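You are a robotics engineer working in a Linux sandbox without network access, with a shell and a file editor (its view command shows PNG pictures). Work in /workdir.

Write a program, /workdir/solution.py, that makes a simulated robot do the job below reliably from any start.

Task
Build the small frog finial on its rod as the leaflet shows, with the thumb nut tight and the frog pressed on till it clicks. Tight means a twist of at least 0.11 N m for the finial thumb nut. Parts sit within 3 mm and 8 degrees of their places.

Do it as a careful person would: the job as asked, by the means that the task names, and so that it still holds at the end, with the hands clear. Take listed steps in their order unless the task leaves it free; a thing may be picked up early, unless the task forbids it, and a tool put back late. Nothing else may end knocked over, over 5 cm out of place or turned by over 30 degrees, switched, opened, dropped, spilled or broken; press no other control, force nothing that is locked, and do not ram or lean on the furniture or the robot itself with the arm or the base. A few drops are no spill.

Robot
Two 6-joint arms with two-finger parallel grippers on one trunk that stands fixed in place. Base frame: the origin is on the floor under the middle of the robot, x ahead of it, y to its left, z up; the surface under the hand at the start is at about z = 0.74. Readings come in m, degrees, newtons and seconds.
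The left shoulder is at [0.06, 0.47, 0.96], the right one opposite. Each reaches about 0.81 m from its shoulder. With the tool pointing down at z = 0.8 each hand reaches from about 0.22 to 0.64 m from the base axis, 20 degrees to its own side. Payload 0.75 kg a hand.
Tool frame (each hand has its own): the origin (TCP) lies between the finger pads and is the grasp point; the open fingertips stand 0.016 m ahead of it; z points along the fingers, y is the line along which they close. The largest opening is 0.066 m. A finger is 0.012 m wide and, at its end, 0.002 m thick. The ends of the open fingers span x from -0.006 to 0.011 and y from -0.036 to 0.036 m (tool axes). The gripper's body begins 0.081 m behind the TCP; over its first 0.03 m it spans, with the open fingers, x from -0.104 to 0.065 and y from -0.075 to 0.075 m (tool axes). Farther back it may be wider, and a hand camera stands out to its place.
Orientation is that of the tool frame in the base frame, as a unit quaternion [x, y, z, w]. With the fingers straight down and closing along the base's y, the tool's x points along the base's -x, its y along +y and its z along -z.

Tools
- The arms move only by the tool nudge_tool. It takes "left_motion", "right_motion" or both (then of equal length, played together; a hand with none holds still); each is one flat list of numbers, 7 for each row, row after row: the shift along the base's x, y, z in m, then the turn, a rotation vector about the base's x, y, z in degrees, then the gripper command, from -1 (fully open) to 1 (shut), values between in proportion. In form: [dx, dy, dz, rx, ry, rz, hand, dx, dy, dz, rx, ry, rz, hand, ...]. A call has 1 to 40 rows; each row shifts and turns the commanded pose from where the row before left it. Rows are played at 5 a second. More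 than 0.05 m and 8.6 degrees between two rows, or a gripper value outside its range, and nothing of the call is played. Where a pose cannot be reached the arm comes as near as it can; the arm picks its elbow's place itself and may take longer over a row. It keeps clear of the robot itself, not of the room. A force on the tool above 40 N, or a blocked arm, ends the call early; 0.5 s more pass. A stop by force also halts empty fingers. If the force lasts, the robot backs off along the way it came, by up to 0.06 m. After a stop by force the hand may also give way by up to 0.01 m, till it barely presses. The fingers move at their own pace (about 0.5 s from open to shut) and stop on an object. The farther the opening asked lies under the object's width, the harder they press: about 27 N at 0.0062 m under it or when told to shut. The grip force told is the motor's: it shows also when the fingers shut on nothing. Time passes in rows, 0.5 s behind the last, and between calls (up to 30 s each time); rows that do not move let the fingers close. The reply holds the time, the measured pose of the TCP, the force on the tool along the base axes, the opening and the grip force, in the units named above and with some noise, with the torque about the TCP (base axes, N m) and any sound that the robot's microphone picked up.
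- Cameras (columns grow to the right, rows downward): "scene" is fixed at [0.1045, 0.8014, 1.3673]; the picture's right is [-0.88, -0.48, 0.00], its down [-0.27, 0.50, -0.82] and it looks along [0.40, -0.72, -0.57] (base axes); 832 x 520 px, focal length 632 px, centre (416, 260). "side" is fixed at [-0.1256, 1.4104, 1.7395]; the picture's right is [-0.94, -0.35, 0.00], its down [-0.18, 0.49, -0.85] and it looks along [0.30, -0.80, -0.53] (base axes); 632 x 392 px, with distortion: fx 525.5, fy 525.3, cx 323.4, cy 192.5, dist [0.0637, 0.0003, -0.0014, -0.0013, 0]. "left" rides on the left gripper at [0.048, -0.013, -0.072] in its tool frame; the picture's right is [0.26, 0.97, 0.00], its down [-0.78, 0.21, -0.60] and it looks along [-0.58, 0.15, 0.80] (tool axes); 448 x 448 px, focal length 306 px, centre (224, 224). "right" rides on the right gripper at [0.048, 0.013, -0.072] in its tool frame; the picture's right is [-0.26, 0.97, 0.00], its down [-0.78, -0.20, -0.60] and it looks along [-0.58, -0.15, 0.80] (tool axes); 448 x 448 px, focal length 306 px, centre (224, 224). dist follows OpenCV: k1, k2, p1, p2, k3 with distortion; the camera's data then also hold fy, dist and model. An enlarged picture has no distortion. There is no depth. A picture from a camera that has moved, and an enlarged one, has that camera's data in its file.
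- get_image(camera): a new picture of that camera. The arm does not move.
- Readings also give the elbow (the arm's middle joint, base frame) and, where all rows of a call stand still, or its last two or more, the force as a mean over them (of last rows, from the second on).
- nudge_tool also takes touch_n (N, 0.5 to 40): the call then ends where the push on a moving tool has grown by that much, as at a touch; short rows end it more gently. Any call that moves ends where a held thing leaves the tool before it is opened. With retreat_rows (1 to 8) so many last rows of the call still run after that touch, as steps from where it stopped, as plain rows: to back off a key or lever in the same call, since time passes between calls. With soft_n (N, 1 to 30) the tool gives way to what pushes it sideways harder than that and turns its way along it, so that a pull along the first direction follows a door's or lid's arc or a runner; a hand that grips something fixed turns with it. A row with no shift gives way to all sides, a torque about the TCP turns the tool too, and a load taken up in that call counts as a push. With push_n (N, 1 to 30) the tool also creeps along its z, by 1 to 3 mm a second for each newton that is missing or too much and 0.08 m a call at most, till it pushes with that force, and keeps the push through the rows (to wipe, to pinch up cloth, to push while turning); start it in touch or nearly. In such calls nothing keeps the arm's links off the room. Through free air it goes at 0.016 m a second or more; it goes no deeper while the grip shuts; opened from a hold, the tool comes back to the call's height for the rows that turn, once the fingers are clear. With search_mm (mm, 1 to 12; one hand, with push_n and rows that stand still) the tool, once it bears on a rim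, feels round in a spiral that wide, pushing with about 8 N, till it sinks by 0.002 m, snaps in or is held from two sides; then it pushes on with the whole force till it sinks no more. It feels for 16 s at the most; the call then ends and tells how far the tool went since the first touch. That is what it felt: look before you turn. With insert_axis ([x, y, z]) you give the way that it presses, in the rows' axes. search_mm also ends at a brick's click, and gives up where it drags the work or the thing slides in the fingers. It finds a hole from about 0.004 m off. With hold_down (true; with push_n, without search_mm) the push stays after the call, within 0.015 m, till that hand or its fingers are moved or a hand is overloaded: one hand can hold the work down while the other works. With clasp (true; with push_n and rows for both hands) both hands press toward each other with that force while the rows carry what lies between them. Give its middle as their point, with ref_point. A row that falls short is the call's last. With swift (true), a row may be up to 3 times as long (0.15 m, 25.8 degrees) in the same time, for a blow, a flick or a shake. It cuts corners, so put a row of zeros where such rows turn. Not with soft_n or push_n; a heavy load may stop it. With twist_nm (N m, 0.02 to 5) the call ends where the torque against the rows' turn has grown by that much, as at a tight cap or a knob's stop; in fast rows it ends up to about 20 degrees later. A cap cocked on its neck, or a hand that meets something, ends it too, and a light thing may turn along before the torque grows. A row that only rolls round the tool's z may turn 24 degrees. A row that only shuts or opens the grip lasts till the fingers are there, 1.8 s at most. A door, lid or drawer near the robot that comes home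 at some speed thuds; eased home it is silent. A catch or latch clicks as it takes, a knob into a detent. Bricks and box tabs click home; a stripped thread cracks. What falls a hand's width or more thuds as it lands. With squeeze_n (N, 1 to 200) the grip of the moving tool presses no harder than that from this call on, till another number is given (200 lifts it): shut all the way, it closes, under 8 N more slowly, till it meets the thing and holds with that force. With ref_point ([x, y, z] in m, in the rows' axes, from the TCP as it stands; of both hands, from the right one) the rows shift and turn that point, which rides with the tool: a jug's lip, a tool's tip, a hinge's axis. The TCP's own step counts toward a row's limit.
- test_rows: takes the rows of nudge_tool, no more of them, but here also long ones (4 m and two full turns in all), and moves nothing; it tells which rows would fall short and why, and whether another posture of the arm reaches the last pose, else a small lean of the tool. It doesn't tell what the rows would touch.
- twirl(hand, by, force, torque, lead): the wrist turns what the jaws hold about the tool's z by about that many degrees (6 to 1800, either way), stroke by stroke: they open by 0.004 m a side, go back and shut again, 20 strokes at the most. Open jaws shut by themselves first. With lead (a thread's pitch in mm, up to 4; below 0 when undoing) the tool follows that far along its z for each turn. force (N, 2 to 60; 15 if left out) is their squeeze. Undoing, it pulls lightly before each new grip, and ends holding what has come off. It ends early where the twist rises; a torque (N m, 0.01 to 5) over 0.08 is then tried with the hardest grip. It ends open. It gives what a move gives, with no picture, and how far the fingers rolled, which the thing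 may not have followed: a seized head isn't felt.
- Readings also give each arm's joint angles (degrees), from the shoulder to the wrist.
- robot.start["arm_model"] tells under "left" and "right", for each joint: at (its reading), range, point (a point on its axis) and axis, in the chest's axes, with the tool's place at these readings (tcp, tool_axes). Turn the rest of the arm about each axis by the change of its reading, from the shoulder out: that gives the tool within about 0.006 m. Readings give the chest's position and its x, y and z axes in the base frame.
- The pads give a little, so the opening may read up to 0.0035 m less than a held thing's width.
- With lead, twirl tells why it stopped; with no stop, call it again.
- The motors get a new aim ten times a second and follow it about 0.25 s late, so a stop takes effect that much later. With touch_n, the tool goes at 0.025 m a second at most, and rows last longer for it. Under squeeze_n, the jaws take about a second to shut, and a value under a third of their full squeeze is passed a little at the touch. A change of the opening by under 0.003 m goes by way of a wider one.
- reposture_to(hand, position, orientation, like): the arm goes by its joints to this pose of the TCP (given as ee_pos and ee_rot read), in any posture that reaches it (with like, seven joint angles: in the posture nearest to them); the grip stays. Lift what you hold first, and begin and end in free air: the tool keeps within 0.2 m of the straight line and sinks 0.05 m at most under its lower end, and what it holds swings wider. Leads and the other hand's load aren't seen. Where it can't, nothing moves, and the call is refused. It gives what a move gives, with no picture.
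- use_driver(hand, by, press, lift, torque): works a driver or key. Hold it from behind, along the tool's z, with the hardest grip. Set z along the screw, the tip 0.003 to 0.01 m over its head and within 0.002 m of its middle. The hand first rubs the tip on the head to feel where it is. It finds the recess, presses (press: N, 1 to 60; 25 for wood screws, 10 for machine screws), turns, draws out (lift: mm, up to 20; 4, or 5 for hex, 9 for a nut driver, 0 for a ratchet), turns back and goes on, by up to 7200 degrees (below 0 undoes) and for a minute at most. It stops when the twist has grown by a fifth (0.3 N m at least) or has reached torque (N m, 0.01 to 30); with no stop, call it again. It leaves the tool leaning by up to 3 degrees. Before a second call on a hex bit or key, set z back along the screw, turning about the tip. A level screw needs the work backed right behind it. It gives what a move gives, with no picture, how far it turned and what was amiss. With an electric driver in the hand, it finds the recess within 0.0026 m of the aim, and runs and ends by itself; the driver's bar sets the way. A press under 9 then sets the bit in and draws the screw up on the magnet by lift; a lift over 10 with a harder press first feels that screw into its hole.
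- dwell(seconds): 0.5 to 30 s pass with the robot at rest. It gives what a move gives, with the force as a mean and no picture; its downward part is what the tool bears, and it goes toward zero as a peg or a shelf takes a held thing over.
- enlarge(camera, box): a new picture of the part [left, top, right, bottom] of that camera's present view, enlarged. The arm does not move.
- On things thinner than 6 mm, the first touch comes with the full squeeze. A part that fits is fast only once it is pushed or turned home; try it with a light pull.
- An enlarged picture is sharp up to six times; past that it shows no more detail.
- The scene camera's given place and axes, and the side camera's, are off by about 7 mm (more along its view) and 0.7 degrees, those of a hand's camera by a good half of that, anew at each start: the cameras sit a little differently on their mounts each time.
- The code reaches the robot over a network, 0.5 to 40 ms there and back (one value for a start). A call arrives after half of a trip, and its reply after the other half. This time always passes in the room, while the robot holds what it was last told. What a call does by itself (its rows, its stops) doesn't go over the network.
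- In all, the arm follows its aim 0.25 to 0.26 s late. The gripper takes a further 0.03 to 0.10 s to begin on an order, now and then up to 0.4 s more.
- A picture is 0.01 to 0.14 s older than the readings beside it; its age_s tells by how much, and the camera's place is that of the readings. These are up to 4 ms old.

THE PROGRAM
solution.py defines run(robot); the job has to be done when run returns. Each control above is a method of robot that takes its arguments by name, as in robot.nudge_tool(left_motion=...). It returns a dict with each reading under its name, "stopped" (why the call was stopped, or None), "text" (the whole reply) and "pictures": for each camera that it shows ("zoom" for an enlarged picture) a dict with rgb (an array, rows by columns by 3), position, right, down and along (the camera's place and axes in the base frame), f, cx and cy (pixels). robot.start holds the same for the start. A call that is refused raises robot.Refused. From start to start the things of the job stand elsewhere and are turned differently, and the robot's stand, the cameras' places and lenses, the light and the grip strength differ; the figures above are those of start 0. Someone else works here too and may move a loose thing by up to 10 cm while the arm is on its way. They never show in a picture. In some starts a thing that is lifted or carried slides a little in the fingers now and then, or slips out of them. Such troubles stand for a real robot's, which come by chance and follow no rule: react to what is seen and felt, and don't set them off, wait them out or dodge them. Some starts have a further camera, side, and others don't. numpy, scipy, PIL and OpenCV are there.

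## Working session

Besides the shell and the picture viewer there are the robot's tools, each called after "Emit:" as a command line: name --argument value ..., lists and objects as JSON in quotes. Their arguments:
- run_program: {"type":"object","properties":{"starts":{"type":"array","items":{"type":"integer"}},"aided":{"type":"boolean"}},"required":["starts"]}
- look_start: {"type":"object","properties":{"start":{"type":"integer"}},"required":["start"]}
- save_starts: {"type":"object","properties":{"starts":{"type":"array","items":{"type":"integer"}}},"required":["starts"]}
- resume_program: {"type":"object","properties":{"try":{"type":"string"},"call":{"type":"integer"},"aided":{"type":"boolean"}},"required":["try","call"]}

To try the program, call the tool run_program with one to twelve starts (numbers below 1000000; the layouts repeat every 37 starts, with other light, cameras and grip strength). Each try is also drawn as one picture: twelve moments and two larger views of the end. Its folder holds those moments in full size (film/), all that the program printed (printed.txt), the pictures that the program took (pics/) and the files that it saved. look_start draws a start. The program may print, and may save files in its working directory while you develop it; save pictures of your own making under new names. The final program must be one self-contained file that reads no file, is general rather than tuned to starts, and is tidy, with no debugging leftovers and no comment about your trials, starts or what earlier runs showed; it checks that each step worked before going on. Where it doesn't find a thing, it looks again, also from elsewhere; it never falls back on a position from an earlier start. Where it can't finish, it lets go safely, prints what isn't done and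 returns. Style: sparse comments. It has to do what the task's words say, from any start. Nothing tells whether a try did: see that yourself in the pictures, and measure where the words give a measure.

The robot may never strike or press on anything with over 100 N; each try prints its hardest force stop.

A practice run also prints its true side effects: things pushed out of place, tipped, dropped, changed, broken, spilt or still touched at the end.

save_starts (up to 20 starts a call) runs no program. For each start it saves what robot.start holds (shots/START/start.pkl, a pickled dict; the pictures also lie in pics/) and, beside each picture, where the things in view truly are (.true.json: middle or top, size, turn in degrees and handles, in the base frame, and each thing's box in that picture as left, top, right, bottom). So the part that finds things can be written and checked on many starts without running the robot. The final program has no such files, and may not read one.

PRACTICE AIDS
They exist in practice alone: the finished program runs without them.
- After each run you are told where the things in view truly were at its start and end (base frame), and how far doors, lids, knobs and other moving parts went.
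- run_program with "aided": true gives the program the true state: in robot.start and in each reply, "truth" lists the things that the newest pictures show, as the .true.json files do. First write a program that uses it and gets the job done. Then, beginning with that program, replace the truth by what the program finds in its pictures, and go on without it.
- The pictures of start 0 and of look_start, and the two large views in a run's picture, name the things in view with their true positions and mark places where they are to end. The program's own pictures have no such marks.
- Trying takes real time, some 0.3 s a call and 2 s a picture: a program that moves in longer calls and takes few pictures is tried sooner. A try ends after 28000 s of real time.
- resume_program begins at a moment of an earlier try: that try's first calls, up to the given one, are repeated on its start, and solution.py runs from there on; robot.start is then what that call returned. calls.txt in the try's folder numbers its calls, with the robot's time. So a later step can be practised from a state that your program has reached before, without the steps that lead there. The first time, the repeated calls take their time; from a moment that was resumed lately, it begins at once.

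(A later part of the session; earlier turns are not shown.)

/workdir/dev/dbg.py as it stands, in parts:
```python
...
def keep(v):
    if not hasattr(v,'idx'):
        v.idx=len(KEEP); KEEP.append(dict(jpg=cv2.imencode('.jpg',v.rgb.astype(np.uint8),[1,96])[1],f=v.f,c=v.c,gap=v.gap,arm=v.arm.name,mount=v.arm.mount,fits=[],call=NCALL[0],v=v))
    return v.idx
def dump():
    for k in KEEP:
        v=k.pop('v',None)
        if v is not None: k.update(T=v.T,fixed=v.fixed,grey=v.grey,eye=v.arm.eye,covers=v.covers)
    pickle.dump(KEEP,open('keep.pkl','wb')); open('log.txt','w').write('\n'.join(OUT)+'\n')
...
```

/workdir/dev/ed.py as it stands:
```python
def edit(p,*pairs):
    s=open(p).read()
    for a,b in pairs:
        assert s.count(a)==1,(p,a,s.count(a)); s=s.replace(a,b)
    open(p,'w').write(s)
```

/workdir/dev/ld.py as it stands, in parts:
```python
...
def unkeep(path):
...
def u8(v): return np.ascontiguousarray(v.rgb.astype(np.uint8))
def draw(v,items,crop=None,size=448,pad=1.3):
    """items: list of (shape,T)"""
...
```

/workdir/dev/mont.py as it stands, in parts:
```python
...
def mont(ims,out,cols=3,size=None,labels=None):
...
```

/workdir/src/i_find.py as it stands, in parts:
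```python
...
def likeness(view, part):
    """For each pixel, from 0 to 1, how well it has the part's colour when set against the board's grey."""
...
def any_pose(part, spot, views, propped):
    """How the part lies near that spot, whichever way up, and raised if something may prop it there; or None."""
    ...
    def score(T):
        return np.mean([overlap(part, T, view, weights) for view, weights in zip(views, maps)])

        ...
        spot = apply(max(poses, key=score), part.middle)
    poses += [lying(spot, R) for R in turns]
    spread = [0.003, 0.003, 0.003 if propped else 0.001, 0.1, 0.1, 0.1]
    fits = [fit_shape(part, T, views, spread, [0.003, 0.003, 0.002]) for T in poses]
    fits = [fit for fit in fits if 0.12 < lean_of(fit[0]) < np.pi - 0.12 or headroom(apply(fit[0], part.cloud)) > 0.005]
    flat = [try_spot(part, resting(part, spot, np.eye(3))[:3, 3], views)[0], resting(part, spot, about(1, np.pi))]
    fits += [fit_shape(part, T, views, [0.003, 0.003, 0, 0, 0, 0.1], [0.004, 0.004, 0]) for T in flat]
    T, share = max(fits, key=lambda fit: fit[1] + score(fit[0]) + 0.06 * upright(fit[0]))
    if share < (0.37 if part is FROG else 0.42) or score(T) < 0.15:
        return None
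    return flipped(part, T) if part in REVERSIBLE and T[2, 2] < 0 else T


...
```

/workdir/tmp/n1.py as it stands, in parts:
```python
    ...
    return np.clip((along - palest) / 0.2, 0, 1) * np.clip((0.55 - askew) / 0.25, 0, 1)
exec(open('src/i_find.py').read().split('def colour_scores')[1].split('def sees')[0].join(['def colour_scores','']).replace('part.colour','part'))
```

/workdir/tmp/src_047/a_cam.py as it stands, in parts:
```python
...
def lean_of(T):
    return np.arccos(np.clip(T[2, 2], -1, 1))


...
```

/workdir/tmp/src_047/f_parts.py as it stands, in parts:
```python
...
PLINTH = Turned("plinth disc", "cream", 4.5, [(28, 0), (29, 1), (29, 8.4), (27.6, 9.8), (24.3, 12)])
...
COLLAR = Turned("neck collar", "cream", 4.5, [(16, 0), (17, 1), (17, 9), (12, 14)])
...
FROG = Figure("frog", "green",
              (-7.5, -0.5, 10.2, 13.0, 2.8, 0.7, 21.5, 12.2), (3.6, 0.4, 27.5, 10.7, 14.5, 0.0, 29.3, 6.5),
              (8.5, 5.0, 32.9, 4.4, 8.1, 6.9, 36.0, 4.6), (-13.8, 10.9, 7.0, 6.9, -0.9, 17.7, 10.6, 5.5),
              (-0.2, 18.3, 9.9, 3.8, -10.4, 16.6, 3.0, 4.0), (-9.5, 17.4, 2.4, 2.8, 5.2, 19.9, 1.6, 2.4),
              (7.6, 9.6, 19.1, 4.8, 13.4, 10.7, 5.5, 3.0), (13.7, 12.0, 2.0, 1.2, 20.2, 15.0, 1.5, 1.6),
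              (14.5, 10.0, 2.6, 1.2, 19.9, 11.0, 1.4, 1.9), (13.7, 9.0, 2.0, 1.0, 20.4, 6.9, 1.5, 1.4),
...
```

```bash
cd /workdir && cat tmp/g1.py; echo ------; cat tmp/g2.py; echo ------; cat tmp/f4.py; echo -----; cat tmp/l2.py; echo -----; cat dev/off.py dev/ld.py dev/dbg.py dev/ed.py; ls tmp/bench
```

```text
exec(open('dev/off.py').read())
import os
for f in sys.argv[2:]: exec(open(f).read())
rows=[]
for f in sorted(glob.glob('tmp/bench/*.pkl')):
    V=[v for v in unkeep(f) if v.fixed]; P=pickle.load(open(f[:-3]+'P','rb'))
    for v in V: v.covers=[]
    for k,part in enumerate(ORDER):
        if sys.argv[1]!='all' and part.colour not in sys.argv[1]: continue
        s=colour_scores(part,V)*np.where(SPOTS[:,2]<BOARD_Z,.6,1); d=norm(SPOTS[:,:2]-P[part.name][:2,3],axis=1)
        far=np.all([norm(SPOTS[:,:2]-T[:2,3],axis=1)>.7*(part.radius+PN[n].radius) for n,T in P.items()],0)
        oth=max(s[norm(SPOTS[:,:2]-T[:2,3],axis=1)<.02].max() for n,T in P.items() if n!=part.name and PN[n].colour!=part.colour)
        rows.append((f[10:-4],part.name,s[d<.014].max(),s[far].max(),oth))
for n in dict.fromkeys(r[1] for r in rows):
    R=[r for r in rows if r[1]==n]; a=np.array([r[2:] for r in R])
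    print(n,'true',np.percentile(a[:,0],[0,10,50]),'false',np.percentile(a[:,1],[50,90,100]),'other',np.percentile(a[:,2],[50,100]))
    print('    ',[(r[0][:3]+r[0][9:],round(float(r[2]),2),round(float(r[3]),2)) for r in sorted(R,key=lambda r:r[2]-r[3])[:5]])
------
exec(open('dev/off.py').read())
exec(open(sys.argv[1]).read())
part=globals()[sys.argv[2]]; ims=[]
for a in sys.argv[3:]:
    r,i=a.split(':'); D=pickle.load(open(f'runs/{r}/keep.pkl','rb')); pickle.dump([D[int(k)] for k in i.split(',')],open('tmp/one.pkl','wb'))
    for v in unkeep('tmp/one.pkl'):
        v.covers=[]; l=likeness(v,part); im=u8(v); im[...,1]=im[...,1]*(1-l); ims.append(im)
mont(ims,'tmp/a.png',4,400)
------
exec(open('dev/off.py').read())
J=offline('runs/048_start50/mount_nut.pkl')
P=J.places[NUT]=pose(J.places[FOOT][:3,3]+[.2518,-.0634,0]); print(P[:3,3],J.places[FROG][:3,3])
posts=J.posts(NUT)
for arm in J.arms:
    print(arm.name,arm.shoulder(),norm((arm.shoulder()-P[:3,3])[:2]))
    for tilt in np.radians(np.arange(35,70,5)):
        for dh in (0,-15,15,-30,30):
            T=grip_on(NUT,P,arm.heading(P[:3,3])+np.radians(dh),tilt); q=arm.joints_for(T)
            if q[2]>.3: print(round(np.degrees(tilt)),dh,np.degrees(q).round(),round(strain(arm,T),2),round(room(arm,T,opening(NUT),posts)*1e3,1),round(room(arm,T,opening(NUT),posts[:3])*1e3,1))
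D=pickle.load(open('runs/048_start44/keep.pkl','rb'))
for r,idx,pts in (('048_start44',91,[(225,168),(240,175),(215,185),(150,100)]),('048_start44',92,[(230,148),(250,155),(220,175),(150,100)]),('048_start46',91,[(285,180),(240,180),(200,60),(330,110)])):
    D=pickle.load(open(f'runs/{r}/keep.pkl','rb')); k=D[idx]; L=np.log(cv2.GaussianBlur(cv2.imdecode(k['jpg'],1).astype(np.float32),(0,0),1)+8)-k['grey']
    print([(L[y,x,[0,2]]-L[y,x,1],round(float(L[y,x].mean()),2)) for x,y in pts])
-----
exec(open('dev/off.py').read())
import time
if len(sys.argv)>3: exec(open(sys.argv[3]).read())
L=pickle.load(open('tmp/lay.pkl','rb'))
def glide(self,T,speed=0,learn=0): teleport(self,T)
Arm.glide=glide; Arm.look=lambda s:None; Job.in_hand=lambda s,v:None
REL=[0]; TIL=[]
def pick(J,part,arm,T):
    J.travel(arm,raised(T,.065)); arm.glide(raised(T,.065)); J.rig.state[arm.name+'_finger_gap']=2*part.radius
    J.load=(arm,part,inv(T)@J.places[part]); J.picked_from=J.places.pop(part)
def put_down(J,place):
    arm,part,held=J.load; T=place@inv(held); J.travel(arm,raised(T,.065)); J.load=None; J.places[part]=place; REL[0]+=1; J.rig.state[arm.name+'_finger_gap']=OPEN
Job.pick=pick; Job.put_down=put_down
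def layout(seed):
    rng=np.random.default_rng(seed); J=offline(L[seed%20][1]); P={}
    for p in [FOOT]+ORDER:
        while True:
            h=np.array([.12,.1 if rng.random()<.4 else .29]) if p is FOOT else np.array([.162,.335])
            xy=rng.uniform(-h,h)
            if all(norm(xy-T[:2,3])>p.radius+q.radius+.025 for q,T in P.items()): break
        P[p]=pose([*xy,BOARD_Z],about(2,rng.uniform(0,6.3)))
    J.places=P; return J
if __name__=='__main__':
  bad=0; t0=time.process_time(); N=range(int(sys.argv[1]),int(sys.argv[2]))
  for seed in N:
    J=layout(seed)
    for part in ORDER:
        try:
            xy=J.places[part][:2,3]*1e3; tilt=J.fetch(part); arm=J.load[0]; TIL.append(np.degrees(tilt))
            axes=tool_axes(J.threading(part,arm,tilt)[1],tilt); J.travel(arm,J.over_rod(axes,ROD_TOP+.022))
        except Trouble as e:
            print(seed,part.name,xy.round(),'foot',(J.places[FOOT][:2,3]*1e3).round(),'sh',(J.arms[0].shoulder()[:2]*1e3).round(),e,flush=True); bad+=1
            J.places.pop(part,None)
        J.load=None; J.built.append(part)
        for a in J.arms: J.rig.state[a.name+'_finger_gap']=OPEN; a.glide(overhead(a,a.tool(),.97))
  print('bad',bad,'of',len(N),'relays/try',REL[0]/len(N),'cpu/try',round((time.process_time()-t0)/len(N),1),'tilt pct',np.percentile(TIL,[50,90,99]))
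-----
exec(open('/workdir/dev/ld.py').read())
PN={p.name:p for p in ORDER+[FOOT]}
def offline(path):
    d=pickle.load(open(path,'rb'))
    J=Job.__new__(Job); J.rig=rig=Rig.__new__(Rig); rig.state=d['state']; rig.arms={}; rig.clicks=0; J.load=J.picked_from=None; J.failed_grips=[]; J.axes=dict.fromkeys(ORDER,UP); J.nut_threaded=False; J.left_at=d['left_at']
    for n,x in d['arms'].items():
        a=Arm.__new__(Arm); a.__dict__.update(x); a.rig=rig; a.kin=Kinematics(x['sh']); rig.arms[n]=a
    J.arms=list(rig.arms.values()); J.places={PN[k]:T for k,T in d['places'].items()}; J.built=[PN[k] for k in d['built']]; J.to_do=[PN[k] for k in d['to_do']]
    return J
def teleport(a,T):
    F=a.kin.forward(a.joints_for(T)); a.rig.state[a.name+'_ee_pos']=F[:3,3]; a.rig.state[a.name+'_ee_rot']=Rotation.from_matrix(F[:3,:3]).as_quat()
import glob, json, pickle, sys, numpy as np
from PIL import Image
sys.path.insert(0,'/workdir/dev')
from mont import mont
for _f in sorted(glob.glob('/workdir/src/*.py')): exec(compile(open(_f).read(),_f,'exec'))
np.set_printoptions(suppress=True,linewidth=170,precision=2)
def loadpic(p):
    d=json.load(open(p[:-4]+'.json')); d['rgb']=np.array(Image.open(p).convert('RGB')); return d
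def start(s): return pickle.load(open(f'/workdir/shots/{s}/start.pkl','rb'))
def truth(s):
    th={}
    for f in glob.glob(f'/workdir/shots/{s}/pics/*.true.json'):
        for t in json.load(open(f))['things']: th[t['name']]=t
    return th
class Dummy: pass
def unkeep(path):
    out=[]
    for d in pickle.load(open(path,'rb')):
        if 'jpg' in d: d['rgb']=cv2.imdecode(d['jpg'],1)
        v=View(dict(rgb=d['rgb'],f=d['f'],cx=d['c'][0],cy=d['c'][1],position=d['T'][:3,3],right=d['T'][:3,0],down=d['T'][:3,1],along=d['T'][:3,2]))
        for k in d:
            if k not in('rgb','f','c','T','arm'): setattr(v,k,d[k])
        v.arm=Dummy(); v.arm.name=d['arm']; v.arm.eye=d['eye']; v.arm.mount=d['mount']; v.arm.side=SIDE[d['arm']]; out.append(v)
    return out
def u8(v): return np.ascontiguousarray(v.rgb.astype(np.uint8))
def draw(v,items,crop=None,size=448,pad=1.3):
    """items: list of (shape,T)"""
    uvs=[v.project(apply(T,contour(s,T,v)[0])) for s,T in items]
    allp=np.vstack(uvs+[v.project([items[0][1][:3,3]])])
    if crop is None:
        c=(allp.min(0)+allp.max(0))/2; h=max(np.ptp(allp,axis=0).max()/2*pad,12)
    else: c,h=crop
    k=size/(2*h); M=np.array([[k,0,(-(c[0]-h)+.5)*k-.5],[0,k,(-(c[1]-h)+.5)*k-.5]])
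    im=cv2.warpAffine(u8(v),M,(size,size),flags=cv2.INTER_CUBIC)
    for uv,col in zip(uvs,[(255,0,0),(0,255,255),(255,0,255),(255,255,0)]*5):
        for p in (uv-(c-h))*k-.5: cv2.circle(im,tuple(int(round(x*16)) for x in p),16,col,-1,cv2.LINE_AA,4)
    return im


import pickle, sys, time, base64, traceback
np.set_printoptions(suppress=True,linewidth=200,precision=1)
KEEP=[]; OUT=[]; RIG=[None]; NCALL=[0]; JOB=[None]
def log(*a): OUT.append(f"{NCALL[0]:4d} {RIG[0].state['time'] if RIG[0] else 0:7.1f} "+' '.join(str(round(float(x),3)) if isinstance(x,(float,np.floating)) else str(x) for x in a))
def keep(v):
    if not hasattr(v,'idx'):
        v.idx=len(KEEP); KEEP.append(dict(jpg=cv2.imencode('.jpg',v.rgb.astype(np.uint8),[1,96])[1],f=v.f,c=v.c,gap=v.gap,arm=v.arm.name,mount=v.arm.mount,fits=[],call=NCALL[0],v=v))
    return v.idx
def dump():
    for k in KEEP:
        v=k.pop('v',None)
        if v is not None: k.update(T=v.T,fixed=v.fixed,grey=v.grey,eye=v.arm.eye,covers=v.covers)
    pickle.dump(KEEP,open('keep.pkl','wb')); open('log.txt','w').write('\n'.join(OUT)+'\n')
def slim():
    for k in KEEP[:-30]:
        v=k.pop('v',None)
        if v is not None: k.update(T=v.T,fixed=v.fixed,grey=v.grey,eye=v.arm.eye,covers=v.covers)
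_call=Rig.call
def call2(self,control,**k):
    RIG[0]=self; NCALL[0]+=1; r=_call(self,control,**k)
    extra=[l for l in r['text'].split('\n') if l.strip() and not l.startswith(('left_','right_','chest','time','left joints','right joints'))]
    if control!='get_image' and (extra or r['stopped']): log('   REPLY',control,r['stopped'],extra)
    return r
Rig.call=call2
_look=Arm.look
def look2(self):
    v=_look(self); keep(v); slim()
    if not v.fixed: log('   nofix',v.idx)
    return v
Arm.look=look2
_fit=fit_shape; FITS=[]
def fit_shape(shape,T,views,spread,span=None):
    R,share=_fit(shape,T,views,spread,span); who=sys._getframe(1).f_code.co_name
    if who=='any_pose': FITS.append((round(share,2),round(np.degrees(lean_of(R)))))
    if who not in('try_spot','any_pose','<listcomp>','<genexpr>'):
        i=keep(views[0]); KEEP[i]['fits'].append((shape.name,R)); d=difference(R,T)
        log('   fit',who,shape.name,f'[{i}]',round(share,2),d[:3]*1e3,np.degrees(d[3:]),'gap',round(views[0].gap*1e3,1))
    return R,share
_try=try_spot
def try_spot(part,spot,views):
    r=_try(part,spot,views); log('   option',part.name,round(r[1],2),r[0][:2,3]*1e3,round(np.degrees(yaw_of(r[0])))); return r
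_any=any_pose
BEST=[None]
def any_pose(part,spot,views,pr):
    FITS.clear(); T=_any(part,spot,views,pr); BEST[0]=sorted(FITS)[::-1][:4]; log('   any_pose',part.name,pr,spot*1e3,[keep(v) for v in views],None if T is None else (T[:3,3]*1e3,round(np.degrees(lean_of(T)))),BEST[0])
    if T is not None:
        for v in views: KEEP[v.idx]['fits'].append((part.name,T))
    return T
def show(x):
    if isinstance(x,(Turned,Figure,Arm)): return x.name
    if isinstance(x,np.ndarray): return str(x[:3,3]*1e3) if x.shape==(4,4) else '' if x.ndim>1 else str(x)
    if isinstance(x,(float,np.floating)): return str(round(float(x),4))
    if isinstance(x,tuple): return '('+' '.join(map(show,x))+')'
    return '' if isinstance(x,(list,View)) else str(x)
def traced(name,ck=False):
    f=getattr(Job,name)
    def g(self,*a):
        JOB[0]=self
        if ck: ckpt(self,name+'_'+'_'.join(show(x).split()[-1] for x in a[:1] if not isinstance(x,Arm)))
        log(name,*map(show,a))
        try: r=f(self,*a)
        except Trouble as e: log('TROUBLE in',name,e); raise
        if r is not None and show(r): log('  ->',name,show(r))
        return r
    setattr(Job,name,g)
for n in 'seek ends_swapped turn_up seen_on_rod plan_righting plan_release pick put_down plan_relay thread press slide_down let_go rise_on_rod run_down tighten recover withdraw take_stock leave hover'.split(): traced(n)
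traced('mount',True)
_twist=Arm.twist
def twist2(self):
    t=_twist(self); log('   twist',t,'F',np.array(self.value('wrist_force')),'gap',self.value('finger_gap')*1e3); return t
Arm.twist=twist2
_glide=Arm.glide
def glide2(self,T,speed=0.15,learn=1.0):
    r=_glide(self,T,speed,learn)
    if not learn: log('   push miss',(self.tool()-T)[:3,3]*1e3,'F',np.array(self.value('wrist_force')))
    return r
Arm.glide=glide2
PN={p.name:p for p in ORDER+[FOOT]}
def ckpt(J,name):
    A={n:{k:v for k,v in a.__dict__.items() if k not in('rig','kin')}|{'sh':a.kin.shoulder} for n,a in J.rig.arms.items()}
    d=dict(arms=A,places={p.name:T for p,T in J.places.items()},built=[p.name for p in J.built],to_do=[p.name for p in J.to_do],n=NCALL[0],state={k:v for k,v in J.rig.state.items() if k!='pictures'},left_at=J.left_at)
    pickle.dump(d,open(name+'.pkl','wb'))
def restore(robot,d):
    J=Job.__new__(Job); J.rig=rig=Rig.__new__(Rig); rig.robot=robot; rig.state=d['state']|dict(robot.start); rig.arms={}; rig.clicks=0; J.load=J.picked_from=None; J.failed_grips=[]; J.axes=dict.fromkeys(ORDER,UP); J.nut_threaded=False; J.left_at=d['left_at']; NCALL[0]=d['n']; RIG[0]=rig
    for n,x in d['arms'].items():
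        a=Arm.__new__(Arm); a.__dict__.update(x); a.rig=rig; a.kin=Kinematics(x['sh']); rig.arms[n]=a
    J.arms=list(rig.arms.values()); J.places={PN[k]:T for k,T in d['places'].items()}; J.built=[PN[k] for k in d['built']]; J.to_do=[PN[k] for k in d['to_do']]
    return J
_run=run
def run(robot):
    t=time.time()
    try:
        if 'CK' in globals():
            global Job
            J=restore(robot,CK); J.set_out=lambda:None; J0=Job
            class Job(J0):
                def __new__(c,*a): return J
        _run(robot)
    except Exception: traceback.print_exc(file=sys.stdout)
    finally:
        dump(); print('calls',NCALL[0],'time',RIG[0].state['time'],'cpu',round(time.process_time()),'real',round(time.time()-t))
def edit(p,*pairs):
    s=open(p).read()
    for a,b in pairs:
        assert s.count(a)==1,(p,a,s.count(a)); s=s.replace(a,b)
    open(p,'w').write(s)
034_start0.P
034_start0.pkl
034_start1.P
034_start1.pkl
034_start10.P
034_start10.pkl
034_start11.P
034_start11.pkl
034_start12.P
034_start12.pkl
034_start13.P
034_start13.pkl
034_start14.P
034_start14.pkl
034_start15.P
034_start15.pkl
034_start5.P
034_start5.pkl
034_start7.P
034_start7.pkl
034_start8.P
034_start8.pkl
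034_start9.P
034_start9.pkl
037_start12.P
037_start12.pkl
037_start16.P
037_start16.pkl
037_start17.P
037_start17.pkl
037_start18.P
037_start18.pkl
037_start19.P
037_start19.pkl
037_start5.P
037_start5.pkl
044_start122.P
044_start122.pkl
044_start150.P
044_start150.pkl
044_start157.P
044_start157.pkl
044_start166.P
044_start166.pkl
044_start80.P
044_start80.pkl
044_start90.P
044_start90.pkl
046_start20.P
046_start20.pkl
046_start21.P
046_start21.pkl
046_start22.P
046_start22.pkl
046_start23.P
046_start23.pkl
046_start24.P
046_start24.pkl
046_start25.P
046_start25.pkl
046_start26.P
046_start26.pkl
047_start39.P
047_start39.pkl
047_start57.P
047_start57.pkl
047_start61.P
047_start61.pkl
047_start62.P
047_start62.pkl
048_start38.P
048_start38.pkl
048_start40.P
048_start40.pkl
048_start44.P
048_start44.pkl
048_start46.P
048_start46.pkl
048_start50.P
048_start50.pkl
048_start57.P
048_start57.pkl
048_start58.P
048_start58.pkl
048_start60.P
048_start60.pkl
048_start61.P
048_start61.pkl
048_start62.P
048_start62.pkl
```

```bash
cd /workdir && grep -h "any_pose" runs/0{46,47,48}_start*/log.txt | awk '{$1="";$2="";print}' | cut -c1-200 | head -120
```

```text
  any_pose waisted spool [ 88. 168. 749.] [34, 35, 36] (array([ 90.9, 168.1, 749. ]), 0) [(0.86, 180), (0.86, 0), (0.85, 180), (0.85, 180)]
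  any_pose finial ball [-140. -176. 749.] [74, 75, 76] (array([-138.9, -178.3, 749. ]), 0) [(0.8, 180), (0.8, 180), (0.8, 180), (0.8, 180)]
  any_pose neck collar [-104. -60. 749.] [65, 66, 67] (array([-104.9, -59.5, 763. ]), 180) [(0.74, 180), (0.42, 161), (0.42, 160), (0.41, 161)]
  any_pose neck collar [ -4. 216. 749.] [73, 74, 75] (array([ -3.7, 218.5, 749. ]), 0) [(0.82, 1), (0.82, 1), (0.82, 1), (0.82, 1)]
  any_pose waisted spool [ 40. 84. 749.] [33, 34, 35] (array([ 43.6, 80.6, 749. ]), 0) [(0.82, 179), (0.82, 179), (0.82, 179), (0.82, 179)]
  any_pose frog [ -4. -52. 749.] [121, 122, 123] (array([ -3.1, -56.7, 749. ]), 0) [(0.81, 0), (0.81, 0), (0.35, 4), (0.3, 130)]
  any_pose flared cup [ 56. -288. 749.] [51, 52, 53] (array([ 55.7, -287.3, 749. ]), 0) [(0.87, 0), (0.87, 0), (0.86, 0), (0.86, 0)]
  any_pose thumb nut [ 28. -84. 749.] [59, 60, 61] (array([ 21.9, -80.8, 762.7]), 90) [(0.89, 90), (0.89, 90), (0.89, 90), (0.89, 90)]
  any_pose thumb nut [ 20. -28. 749.] [66, 67, 68] (array([ 20.4, -28.8, 749. ]), 0) [(0.84, 179), (0.84, 179), (0.84, 179), (0.84, 179)]
  any_pose thumb nut [ -4. -152. 749.] [82, 83, 84] (array([ -3.6, -151. , 749. ]), 0) [(0.81, 180), (0.81, 180), (0.81, 180), (0.81, 180)]
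  any_pose thumb nut [ -4. -152. 749.] [97, 98, 99] (array([ -3.6, -151. , 749. ]), 0) [(0.8, 180), (0.8, 180), (0.8, 179), (0.8, 179)]
  any_pose thumb nut [ 20. -100. 749.] [105, 106, 107] (array([ 21.4, -99.4, 749. ]), 0) [(0.78, 180), (0.78, 179), (0.78, 179), (0.78, 179)]
  any_pose finial ball [-108. -252. 749.] [53, 54, 55] (array([-109., -253., 749.]), 0) [(0.77, 180), (0.77, 0), (0.76, 180), (0.76, 0)]
  any_pose thumb nut [ -4. 288. 749.] [74, 75, 76] (array([ -5. , 292.7, 761.6]), 68) [(0.85, 112), (0.85, 112), (0.85, 112), (0.85, 112)]
  any_pose thumb nut [ -8. 304. 749.] [81, 82, 83] (array([ -7.8, 305.4, 749. ]), 0) [(0.86, 180), (0.86, 180), (0.86, 180), (0.86, 179)]
  any_pose thumb nut [ -8. -228. 749.] [94, 95, 96] (array([ -3.8, -227.2, 749. ]), 0) [(0.84, 180), (0.84, 180), (0.84, 180), (0.84, 180)]
  any_pose thumb nut [ -4. -228. 749.] [109, 110, 111] (array([ -3.8, -227.2, 749. ]), 0) [(0.84, 179), (0.84, 179), (0.84, 179), (0.84, 179)]
  any_pose thumb nut [ -4. -224. 749.] [117, 118, 119] (array([ -2.8, -224.8, 749. ]), 0) [(0.85, 180), (0.85, 179), (0.85, 179), (0.85, 179)]
  any_pose plinth disc [ 104. -172. 749.] [30, 31, 32] None [(0.16, 0), (0.14, 112), (0.14, 106), (0.14, 105)]
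  any_pose plinth disc [ 152. -304. 749.] [33, 34, 35] None [(0.04, 180), (0.04, 136), (0.04, 129), (0.04, 128)]
  any_pose plinth disc [ 72. -276. 749.] [36, 37, 38] None [(0.1, 108), (0.1, 107), (0.1, 72), (0.1, 69)]
  any_pose plinth disc [-164. -552. 740.] [39, 40, 41] None [(0.09, 151), (0.08, 171), (0.08, 170), (0.08, 170)]
  any_pose plinth disc [ 148. -348. 749.] [42, 43, 44] None [(0.04, 120), (0.03, 180), (0.03, 140), (0.03, 140)]
  any_pose plinth disc [ -60. -192. 749.] [62, 63, 64] None [(0.13, 122), (0.13, 121), (0.13, 121), (0.13, 121)]
  any_pose plinth disc [ 24. -192. 749.] [65, 66, 67] None [(0.08, 110), (0.08, 110), (0.08, 109), (0.08, 67)]
  any_pose plinth disc [ -76. -152. 749.] [68, 69, 70] None [(0.09, 140), (0.09, 0), (0.08, 141), (0.08, 140)]
  any_pose plinth disc [-164. -584. 740.] [71, 72, 73] None [(0.12, 142), (0.1, 38), (0.09, 143), (0.08, 149)]
  any_pose plinth disc [ 116. -156. 749.] [74, 75, 76] None [(0.1, 74), (0.09, 103), (0.09, 91), (0.09, 82)]
  any_pose plinth disc [ 104. -172. 749.] [94, 95, 96] None [(0.2, 0), (0.19, 180), (0.18, 92), (0.18, 90)]
  any_pose plinth disc [ 152. -304. 749.] [97, 98, 99] None [(0.04, 180), (0.04, 131), (0.04, 130), (0.04, 127)]
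  any_pose plinth disc [ 72. -276. 749.] [100, 101, 102] None [(0.04, 125), (0.04, 116), (0.03, 180), (0.03, 130)]
  any_pose plinth disc [-164. -560. 740.] [103, 104, 105] None [(0.09, 151), (0.08, 169), (0.08, 168), (0.08, 168)]
  any_pose plinth disc [ 148. -348. 749.] [106, 107, 108] None [(0.04, 120), (0.04, 110), (0.04, 57), (0.04, 0)]
  any_pose plinth disc [-164. -568. 740.] [126, 127, 128] None [(0.18, 42), (0.16, 140), (0.12, 144), (0.12, 144)]
  any_pose plinth disc [ -72. -160. 749.] [129, 130, 131] None [(0.1, 0), (0.08, 152), (0.08, 151), (0.08, 150)]
  any_pose plinth disc [ 24. -196. 749.] [132, 133, 134] None [(0.15, 0), (0.11, 106), (0.08, 51), (0.07, 67)]
  any_pose plinth disc [ -56. -200. 749.] [135, 136, 137] None [(0.17, 120), (0.16, 0), (0.15, 121), (0.15, 120)]
  any_pose plinth disc [ 120. -152. 749.] [138, 139, 140] None [(0.66, 29), (0.64, 151), (0.33, 122), (0.22, 165)]
  any_pose plinth disc [ 152. -308. 749.] [158, 159, 160] None [(0.04, 180), (0.04, 124), (0.04, 112), (0.04, 70)]
  any_pose plinth disc [ 104. -172. 749.] [161, 162, 163] None [(0.13, 121), (0.13, 120), (0.13, 61), (0.13, 59)]
  any_pose plinth disc [ 72. -276. 749.] [164, 165, 166] None [(0.05, 110), (0.05, 100), (0.04, 140), (0.04, 119)]
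  any_pose plinth disc [-164. -556. 740.] [167, 168, 169] None [(0.09, 151), (0.08, 170), (0.08, 169), (0.08, 168)]
  any_pose plinth disc [ 172. -344. 749.] [170, 171, 172] None [(0.06, 91), (0.05, 104), (0.05, 98), (0.05, 93)]
  any_pose plinth disc [ 24. -196. 749.] [190, 191, 192] None [(0.15, 0), (0.07, 48), (0.07, 48), (0.07, 47)]
  any_pose plinth disc [ -56. -192. 749.] [193, 194, 195] None [(0.12, 61), (0.11, 121), (0.11, 120), (0.11, 120)]
  any_pose plinth disc [-164. -584. 740.] [196, 197, 198] None [(0.07, 180), (0.07, 0), (0.06, 116), (0.06, 80)]
  any_pose plinth disc [ -72. -152. 749.] [199, 200, 201] None [(0.11, 0), (0.09, 147), (0.09, 144), (0.09, 144)]
  any_pose plinth disc [ 116. -152. 749.] [202, 203, 204] None [(0.17, 103), (0.17, 103), (0.16, 102), (0.16, 102)]
  any_pose plinth disc [ 152. -304. 749.] [222, 223, 224] None [(0.05, 150), (0.05, 148), (0.05, 148), (0.05, 148)]
  any_pose plinth disc [ 104. -172. 749.] [225, 226, 227] None [(0.16, 0), (0.12, 121), (0.11, 121), (0.11, 113)]
  any_pose plinth disc [ 72. -276. 749.] [228, 229, 230] None [(0.09, 111), (0.09, 111), (0.09, 108), (0.09, 99)]
  any_pose plinth disc [ 148. -348. 749.] [231, 232, 233] None [(0.04, 119), (0.04, 119), (0.04, 0), (0.03, 180)]
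  any_pose plinth disc [-164. -556. 740.] [234, 235, 236] None [(0.1, 0), (0.09, 153), (0.09, 151), (0.08, 154)]
  any_pose plinth disc [ -56. -192. 749.] [254, 255, 256] None [(0.12, 120), (0.12, 120), (0.12, 120), (0.12, 120)]
  any_pose plinth disc [ 24. -192. 749.] [257, 258, 259] None [(0.11, 0), (0.09, 100), (0.08, 180), (0.08, 122)]
  any_pose plinth disc [-164. -580. 740.] [260, 261, 262] None [(0.1, 145), (0.1, 144), (0.09, 147), (0.09, 146)]
  any_pose plinth disc [ -72. -152. 749.] [263, 264, 265] None [(0.09, 148), (0.09, 145), (0.09, 144), (0.09, 144)]
  any_pose plinth disc [ 120. -152. 749.] [266, 267, 268] None [(0.16, 43), (0.15, 119), (0.15, 118), (0.15, 118)]
  any_pose thumb nut [ -4. 288. 749.] [54, 55, 56] (array([-11.6, 280.1, 762.5]), 90) [(0.82, 90), (0.82, 90), (0.82, 90), (0.82, 90)]
  any_pose thumb nut [-12. 232. 749.] [61, 62, 63] (array([ -6.9, 228.7, 749. ]), 0) [(0.85, 180), (0.85, 180), (0.85, 180), (0.85, 180)]
  any_pose thumb nut [ -4. -228. 749.] [74, 75, 76] (array([ -3.3, -227.6, 749. ]), 0) [(0.86, 180), (0.86, 179), (0.86, 179), (0.86, 179)]
  any_pose thumb nut [ -4. -228. 749.] [89, 90, 91] (array([ -3.4, -227.7, 749. ]), 0) [(0.86, 180), (0.86, 180), (0.86, 180), (0.86, 180)]
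  any_pose thumb nut [ -4. -300. 749.] [97, 98, 99] (array([ -1. , -300.4, 749. ]), 0) [(0.86, 0), (0.86, 0), (0.85, 180), (0.85, 180)]
  any_pose waisted spool 0 [-128. 148. 749.] [39, 40, 41] (array([-124.7, 163.7, 770.7]), 90) [(0.76, 90), (0.76, 90), (0.76, 90), (0.76, 90)]
  any_pose waisted spool 0 [ -4. -232. 749.] [47, 48, 49] (array([ -1.5, -235. , 749. ]), 0) [(0.79, 180), (0.79, 180), (0.79, 0), (0.78, 180)]
  any_pose flared cup 1 [ 68. -132. 749.] [80, 81, 82] (array([ 74.8, -137.3, 758.8]), 42) [(0.79, 42), (0.79, 42), (0.79, 42), (0.79, 42)]
  any_pose flared cup 0 [ -8. -224. 749.] [88, 89, 90] (array([ -5.1, -228.1, 749. ]), 0) [(0.82, 0), (0.82, 0), (0.82, 0), (0.82, 0)]
  any_pose finial ball 0 [-112. 48. 749.] [113, 114, 115] (array([-111.5, 46.4, 749. ]), 0) [(0.69, 1), (0.68, 179), (0.68, 179), (0.68, 1)]
  any_pose lily pad 1 [ 64. -76. 749.] [179, 180, 181] (array([ 63.3, -76.3, 757.9]), 21) [(0.74, 21), (0.74, 21), (0.74, 21), (0.74, 21)]
  any_pose lily pad 0 [ 16. -248. 749.] [187, 188, 189] (array([ 19.9, -251.5, 749. ]), 0) [(0.82, 0), (0.82, 0), (0.82, 0), (0.82, 0)]
  any_pose waisted spool 0 [ 8. 76. 749.] [39, 40, 41] (array([ 23. , 73.9, 770.8]), 90) [(0.76, 90), (0.76, 90), (0.76, 90), (0.76, 90)]
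  any_pose waisted spool 0 [ 4. 308. 749.] [47, 48, 49] (array([ 6.7, 306.4, 749. ]), 0) [(0.76, 178), (0.76, 178), (0.75, 178), (0.75, 178)]
  any_pose waisted spool 0 [-40. 316. 749.] [55, 56, 57] (array([-52.9, 303.4, 770.8]), 90) [(0.78, 90), (0.78, 90), (0.78, 90), (0.78, 90)]
  any_pose waisted spool 0 [-16. 300. 749.] [62, 63, 64] (array([ -9.7, 295.5, 749. ]), 0) [(0.85, 180), (0.85, 180), (0.85, 180), (0.85, 180)]
  any_pose flared cup 0 [-132. -172. 749.] [96, 97, 98] (array([-130.7, -173.4, 749. ]), 0) [(0.84, 0), (0.84, 0), (0.84, 0), (0.84, 0)]
  any_pose frog 0 [-128. -84. 749.] [177, 178, 179] (array([-119.5, -76.9, 773.8]), 128) [(0.75, 128), (0.75, 128), (0.75, 128), (0.75, 128)]
  any_pose frog 0 [ -4. -304. 749.] [185, 186, 187] (array([ 9.2, -306.6, 749. ]), 0) [(0.74, 0), (0.73, 0), (0.29, 126), (0.29, 3)]
  any_pose bead ring 1 [ 96. 64. 749.] [40, 41, 42] (array([ 93.4, 63. , 755.5]), 25) [(0.75, 155), (0.75, 155), (0.75, 25), (0.75, 25)]
  any_pose bead ring 0 [-12. 156. 749.] [48, 49, 50] (array([ -6.1, 153.7, 749. ]), 0) [(0.85, 178), (0.84, 178), (0.84, 178), (0.84, 178)]
  any_pose neck collar 0 [ 24. -36. 749.] [91, 92, 93] None [(0.82, 0), (0.48, 159), (0.48, 158), (0.46, 158)]
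  any_pose neck collar 0 [-184. -560. 740.] [94, 95, 96] None [(0.1, 107), (0.09, 116), (0.09, 68), (0.09, 65)]
  any_pose neck collar 0 [-160. 16. 749.] [97, 98, 99] None [(0.17, 99), (0.16, 99), (0.16, 87), (0.16, 82)]
  any_pose neck collar 0 [-20. -24. 749.] [100, 101, 102] None [(0.0, 180), (0.0, 160), (0.0, 150), (0.0, 150)]
  any_pose neck collar 0 [-96. 16. 749.] [103, 104, 105] None [(0.1, 81), (0.1, 78), (0.09, 108), (0.09, 96)]
  any_pose neck collar 0 [ 24. -36. 749.] [121, 122, 123] None [(0.87, 0), (0.48, 158), (0.48, 158), (0.48, 158)]
  any_pose neck collar 0 [-156. -192. 749.] [124, 125, 126] None [(0.11, 110), (0.11, 73), (0.11, 68), (0.1, 113)]
  any_pose neck collar 0 [-200. -220. 740.] [127, 128, 129] None [(0.2, 110), (0.2, 107), (0.19, 119), (0.19, 116)]
  any_pose neck collar 0 [-188. -600. 740.] [130, 131, 132] None [(0.11, 114), (0.11, 114), (0.11, 114), (0.11, 0)]
  any_pose neck collar 0 [-200. -188. 740.] [133, 134, 135] None [(0.22, 118), (0.21, 118), (0.21, 114), (0.2, 70)]
  any_pose neck collar 0 [ 24. -36. 749.] [151, 152, 153] None [(0.89, 0), (0.5, 158), (0.48, 180), (0.46, 158)]
  any_pose neck collar 0 [-188. -560. 740.] [154, 155, 156] None [(0.1, 70), (0.1, 67), (0.1, 65), (0.1, 65)]
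  any_pose neck collar 0 [-160. 16. 749.] [157, 158, 159] None [(0.18, 97), (0.18, 77), (0.17, 104), (0.17, 98)]
  any_pose neck collar 0 [-20. -28. 749.] [160, 161, 162] None [(0.1, 95), (0.1, 87), (0.04, 120), (0.04, 97)]
  any_pose neck collar 1 [124. 24. 749.] [163, 164, 165] None [(0.25, 89), (0.25, 88), (0.25, 87), (0.21, 88)]
  any_pose neck collar 0 [-152. 312. 749.] [12, 13, 14] None [(0.14, 0), (0.09, 94), (0.09, 88), (0.09, 84)]
  any_pose neck collar 0 [-88. 260. 749.] [15, 16, 17] None [(0.17, 0), (0.15, 180), (0.11, 142), (0.11, 137)]
  any_pose neck collar 1 [-100. 156. 749.] [18, 19, 20] None [(0.27, 180), (0.2, 0), (0.06, 60), (0.05, 133)]
  any_pose neck collar 0 [-108. 316. 749.] [21, 22, 23] None [(0.09, 79), (0.09, 0), (0.08, 111), (0.08, 93)]
  any_pose neck collar 0 [-156. 280. 749.] [24, 25, 26] None [(0.09, 99), (0.08, 108), (0.08, 80), (0.08, 80)]
  any_pose neck collar 1 [-64. 256. 749.] [39, 40, 41] None [(0.13, 0), (0.1, 180), (0.1, 119), (0.1, 81)]
  any_pose neck collar 0 [-108. 308. 749.] [42, 43, 44] None [(0.07, 113), (0.06, 180), (0.06, 102), (0.06, 100)]
  any_pose neck collar 0 [-156. 280. 749.] [45, 46, 47] None [(0.12, 0), (0.08, 89), (0.08, 88), (0.07, 101)]
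  any_pose neck collar 0 [-156. 312. 749.] [48, 49, 50] None [(0.1, 79), (0.1, 76), (0.09, 102), (0.09, 101)]
  any_pose neck collar 0 [-56. 332. 749.] [51, 52, 53] None [(0.02, 180), (0.02, 166), (0.02, 164), (0.02, 164)]
  any_pose plinth disc 0 [-68. 184. 749.] [84, 85, 86] None [(0.09, 154), (0.09, 0), (0.08, 154), (0.07, 31)]
  any_pose plinth disc 0 [-108. 264. 749.] [87, 88, 89] None [(0.1, 80), (0.1, 80), (0.1, 0), (0.09, 109)]
  any_pose plinth disc 1 [ 84. -40. 749.] [90, 91, 92] None [(0.5, 156), (0.44, 25), (0.41, 156), (0.41, 156)]
  any_pose plinth disc 1 [-32. 0. 749.] [93, 94, 95] None [(0.12, 132), (0.1, 144), (0.1, 130), (0.1, 52)]
  any_pose plinth disc 0 [-60. 228. 749.] [96, 97, 98] None [(0.12, 113), (0.11, 67), (0.07, 110), (0.07, 110)]
  any_pose plinth disc 0 [-116. 312. 749.] [116, 117, 118] None [(0.09, 0), (0.08, 180), (0.08, 113), (0.08, 89)]
  any_pose plinth disc 1 [-68. 248. 749.] [119, 120, 121] None [(0.1, 121), (0.1, 120), (0.1, 58), (0.09, 122)]
  any_pose plinth disc 1 [-56. 324. 749.] [122, 123, 124] None [(0.1, 122), (0.1, 121), (0.1, 121), (0.1, 121)]
  any_pose plinth disc 0 [-148. 348. 749.] [125, 126, 127] None [(0.12, 0), (0.1, 180), (0.1, 108), (0.1, 68)]
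  any_pose plinth disc 0 [-148. 284. 749.] [128, 129, 130] None [(0.14, 0), (0.09, 98), (0.08, 180), (0.08, 102)]
  any_pose plinth disc 0 [-68. 184. 749.] [148, 149, 150] None [(0.09, 0), (0.08, 153), (0.08, 153), (0.06, 146)]
  any_pose plinth disc 1 [-104. 264. 749.] [151, 152, 153] None [(0.06, 102), (0.06, 100), (0.06, 91), (0.06, 90)]
  any_pose plinth disc 0 [-28. -8. 749.] [154, 155, 156] None [(0.2, 0), (0.14, 131), (0.13, 141), (0.12, 39)]
  any_pose plinth disc 1 [ 84. -40. 749.] [157, 158, 159] None [(0.41, 156), (0.41, 155), (0.4, 156), (0.4, 156)]
  any_pose plinth disc 0 [-60. 228. 749.] [160, 161, 162] None [(0.13, 113), (0.11, 67), (0.1, 117), (0.07, 109)]
  any_pose flared cup 0 [-124. -100. 749.] [49, 50, 51] (array([-122.4, -102.3, 765. ]), 180) [(0.7, 180), (0.7, 180), (0.7, 180), (0.7, 180)]
```

```bash
cd /workdir && python3 - <<'E'
exec(open('dev/ed.py').read())
edit('src/i_find.py',("if share < (0.37 if part is FROG else 0.42) or score(T) < 0.15:","if share < (0.6 if score(T) < 0.15 else 0.37 if part is FROG else 0.42):"))
E
cat > tmp/g3.py <<'E'
exec(open('dev/off.py').read())
import time
if len(sys.argv)>1: exec(open(sys.argv[1]).read())
ims=[]
for r,idx,part,spot,pr in (('048_start44',[91,92,93],COLLAR,[24,-36],0),('048_start46',[90,91,92],PLINTH,[84,-40],1),('048_start46',[157,158,159],PLINTH,[84,-40],1),('047_start61',[138,139,140],PLINTH,[120,-152],1)):
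    D=pickle.load(open(f'runs/{r}/keep.pkl','rb')); pickle.dump([D[k] for k in idx],open('tmp/one.pkl','wb')); V=unkeep('tmp/one.pkl')
    if r[:3]=='047':
        for v in V: v.covers=[]
    t=time.time(); T=any_pose(part,np.r_[spot,749]/1e3,V,pr)
    print(r,part.name,None if T is None else (T[:3,3]*1e3,np.degrees(lean_of(T))),time.time()-t)
    for v in V:
        l=likeness(v,part); im=u8(v)
        if T is not None: im=draw(v,[(part,T)],(np.array([224,224]),224))
        im[...,1]=im[...,1]*(1-.5*l); ims.append(im)
mont(ims,'tmp/a.png',3,380)
E
python3 tmp/g3.py
```

```text
048_start44 neck collar (array([ 21.96, -32.83, 749.  ]), np.float64(0.0)) 4.415991544723511
048_start46 plinth disc None 5.324798583984375
048_start46 plinth disc None 6.939276218414307
047_start61 plinth disc None 2.8428492546081543
```

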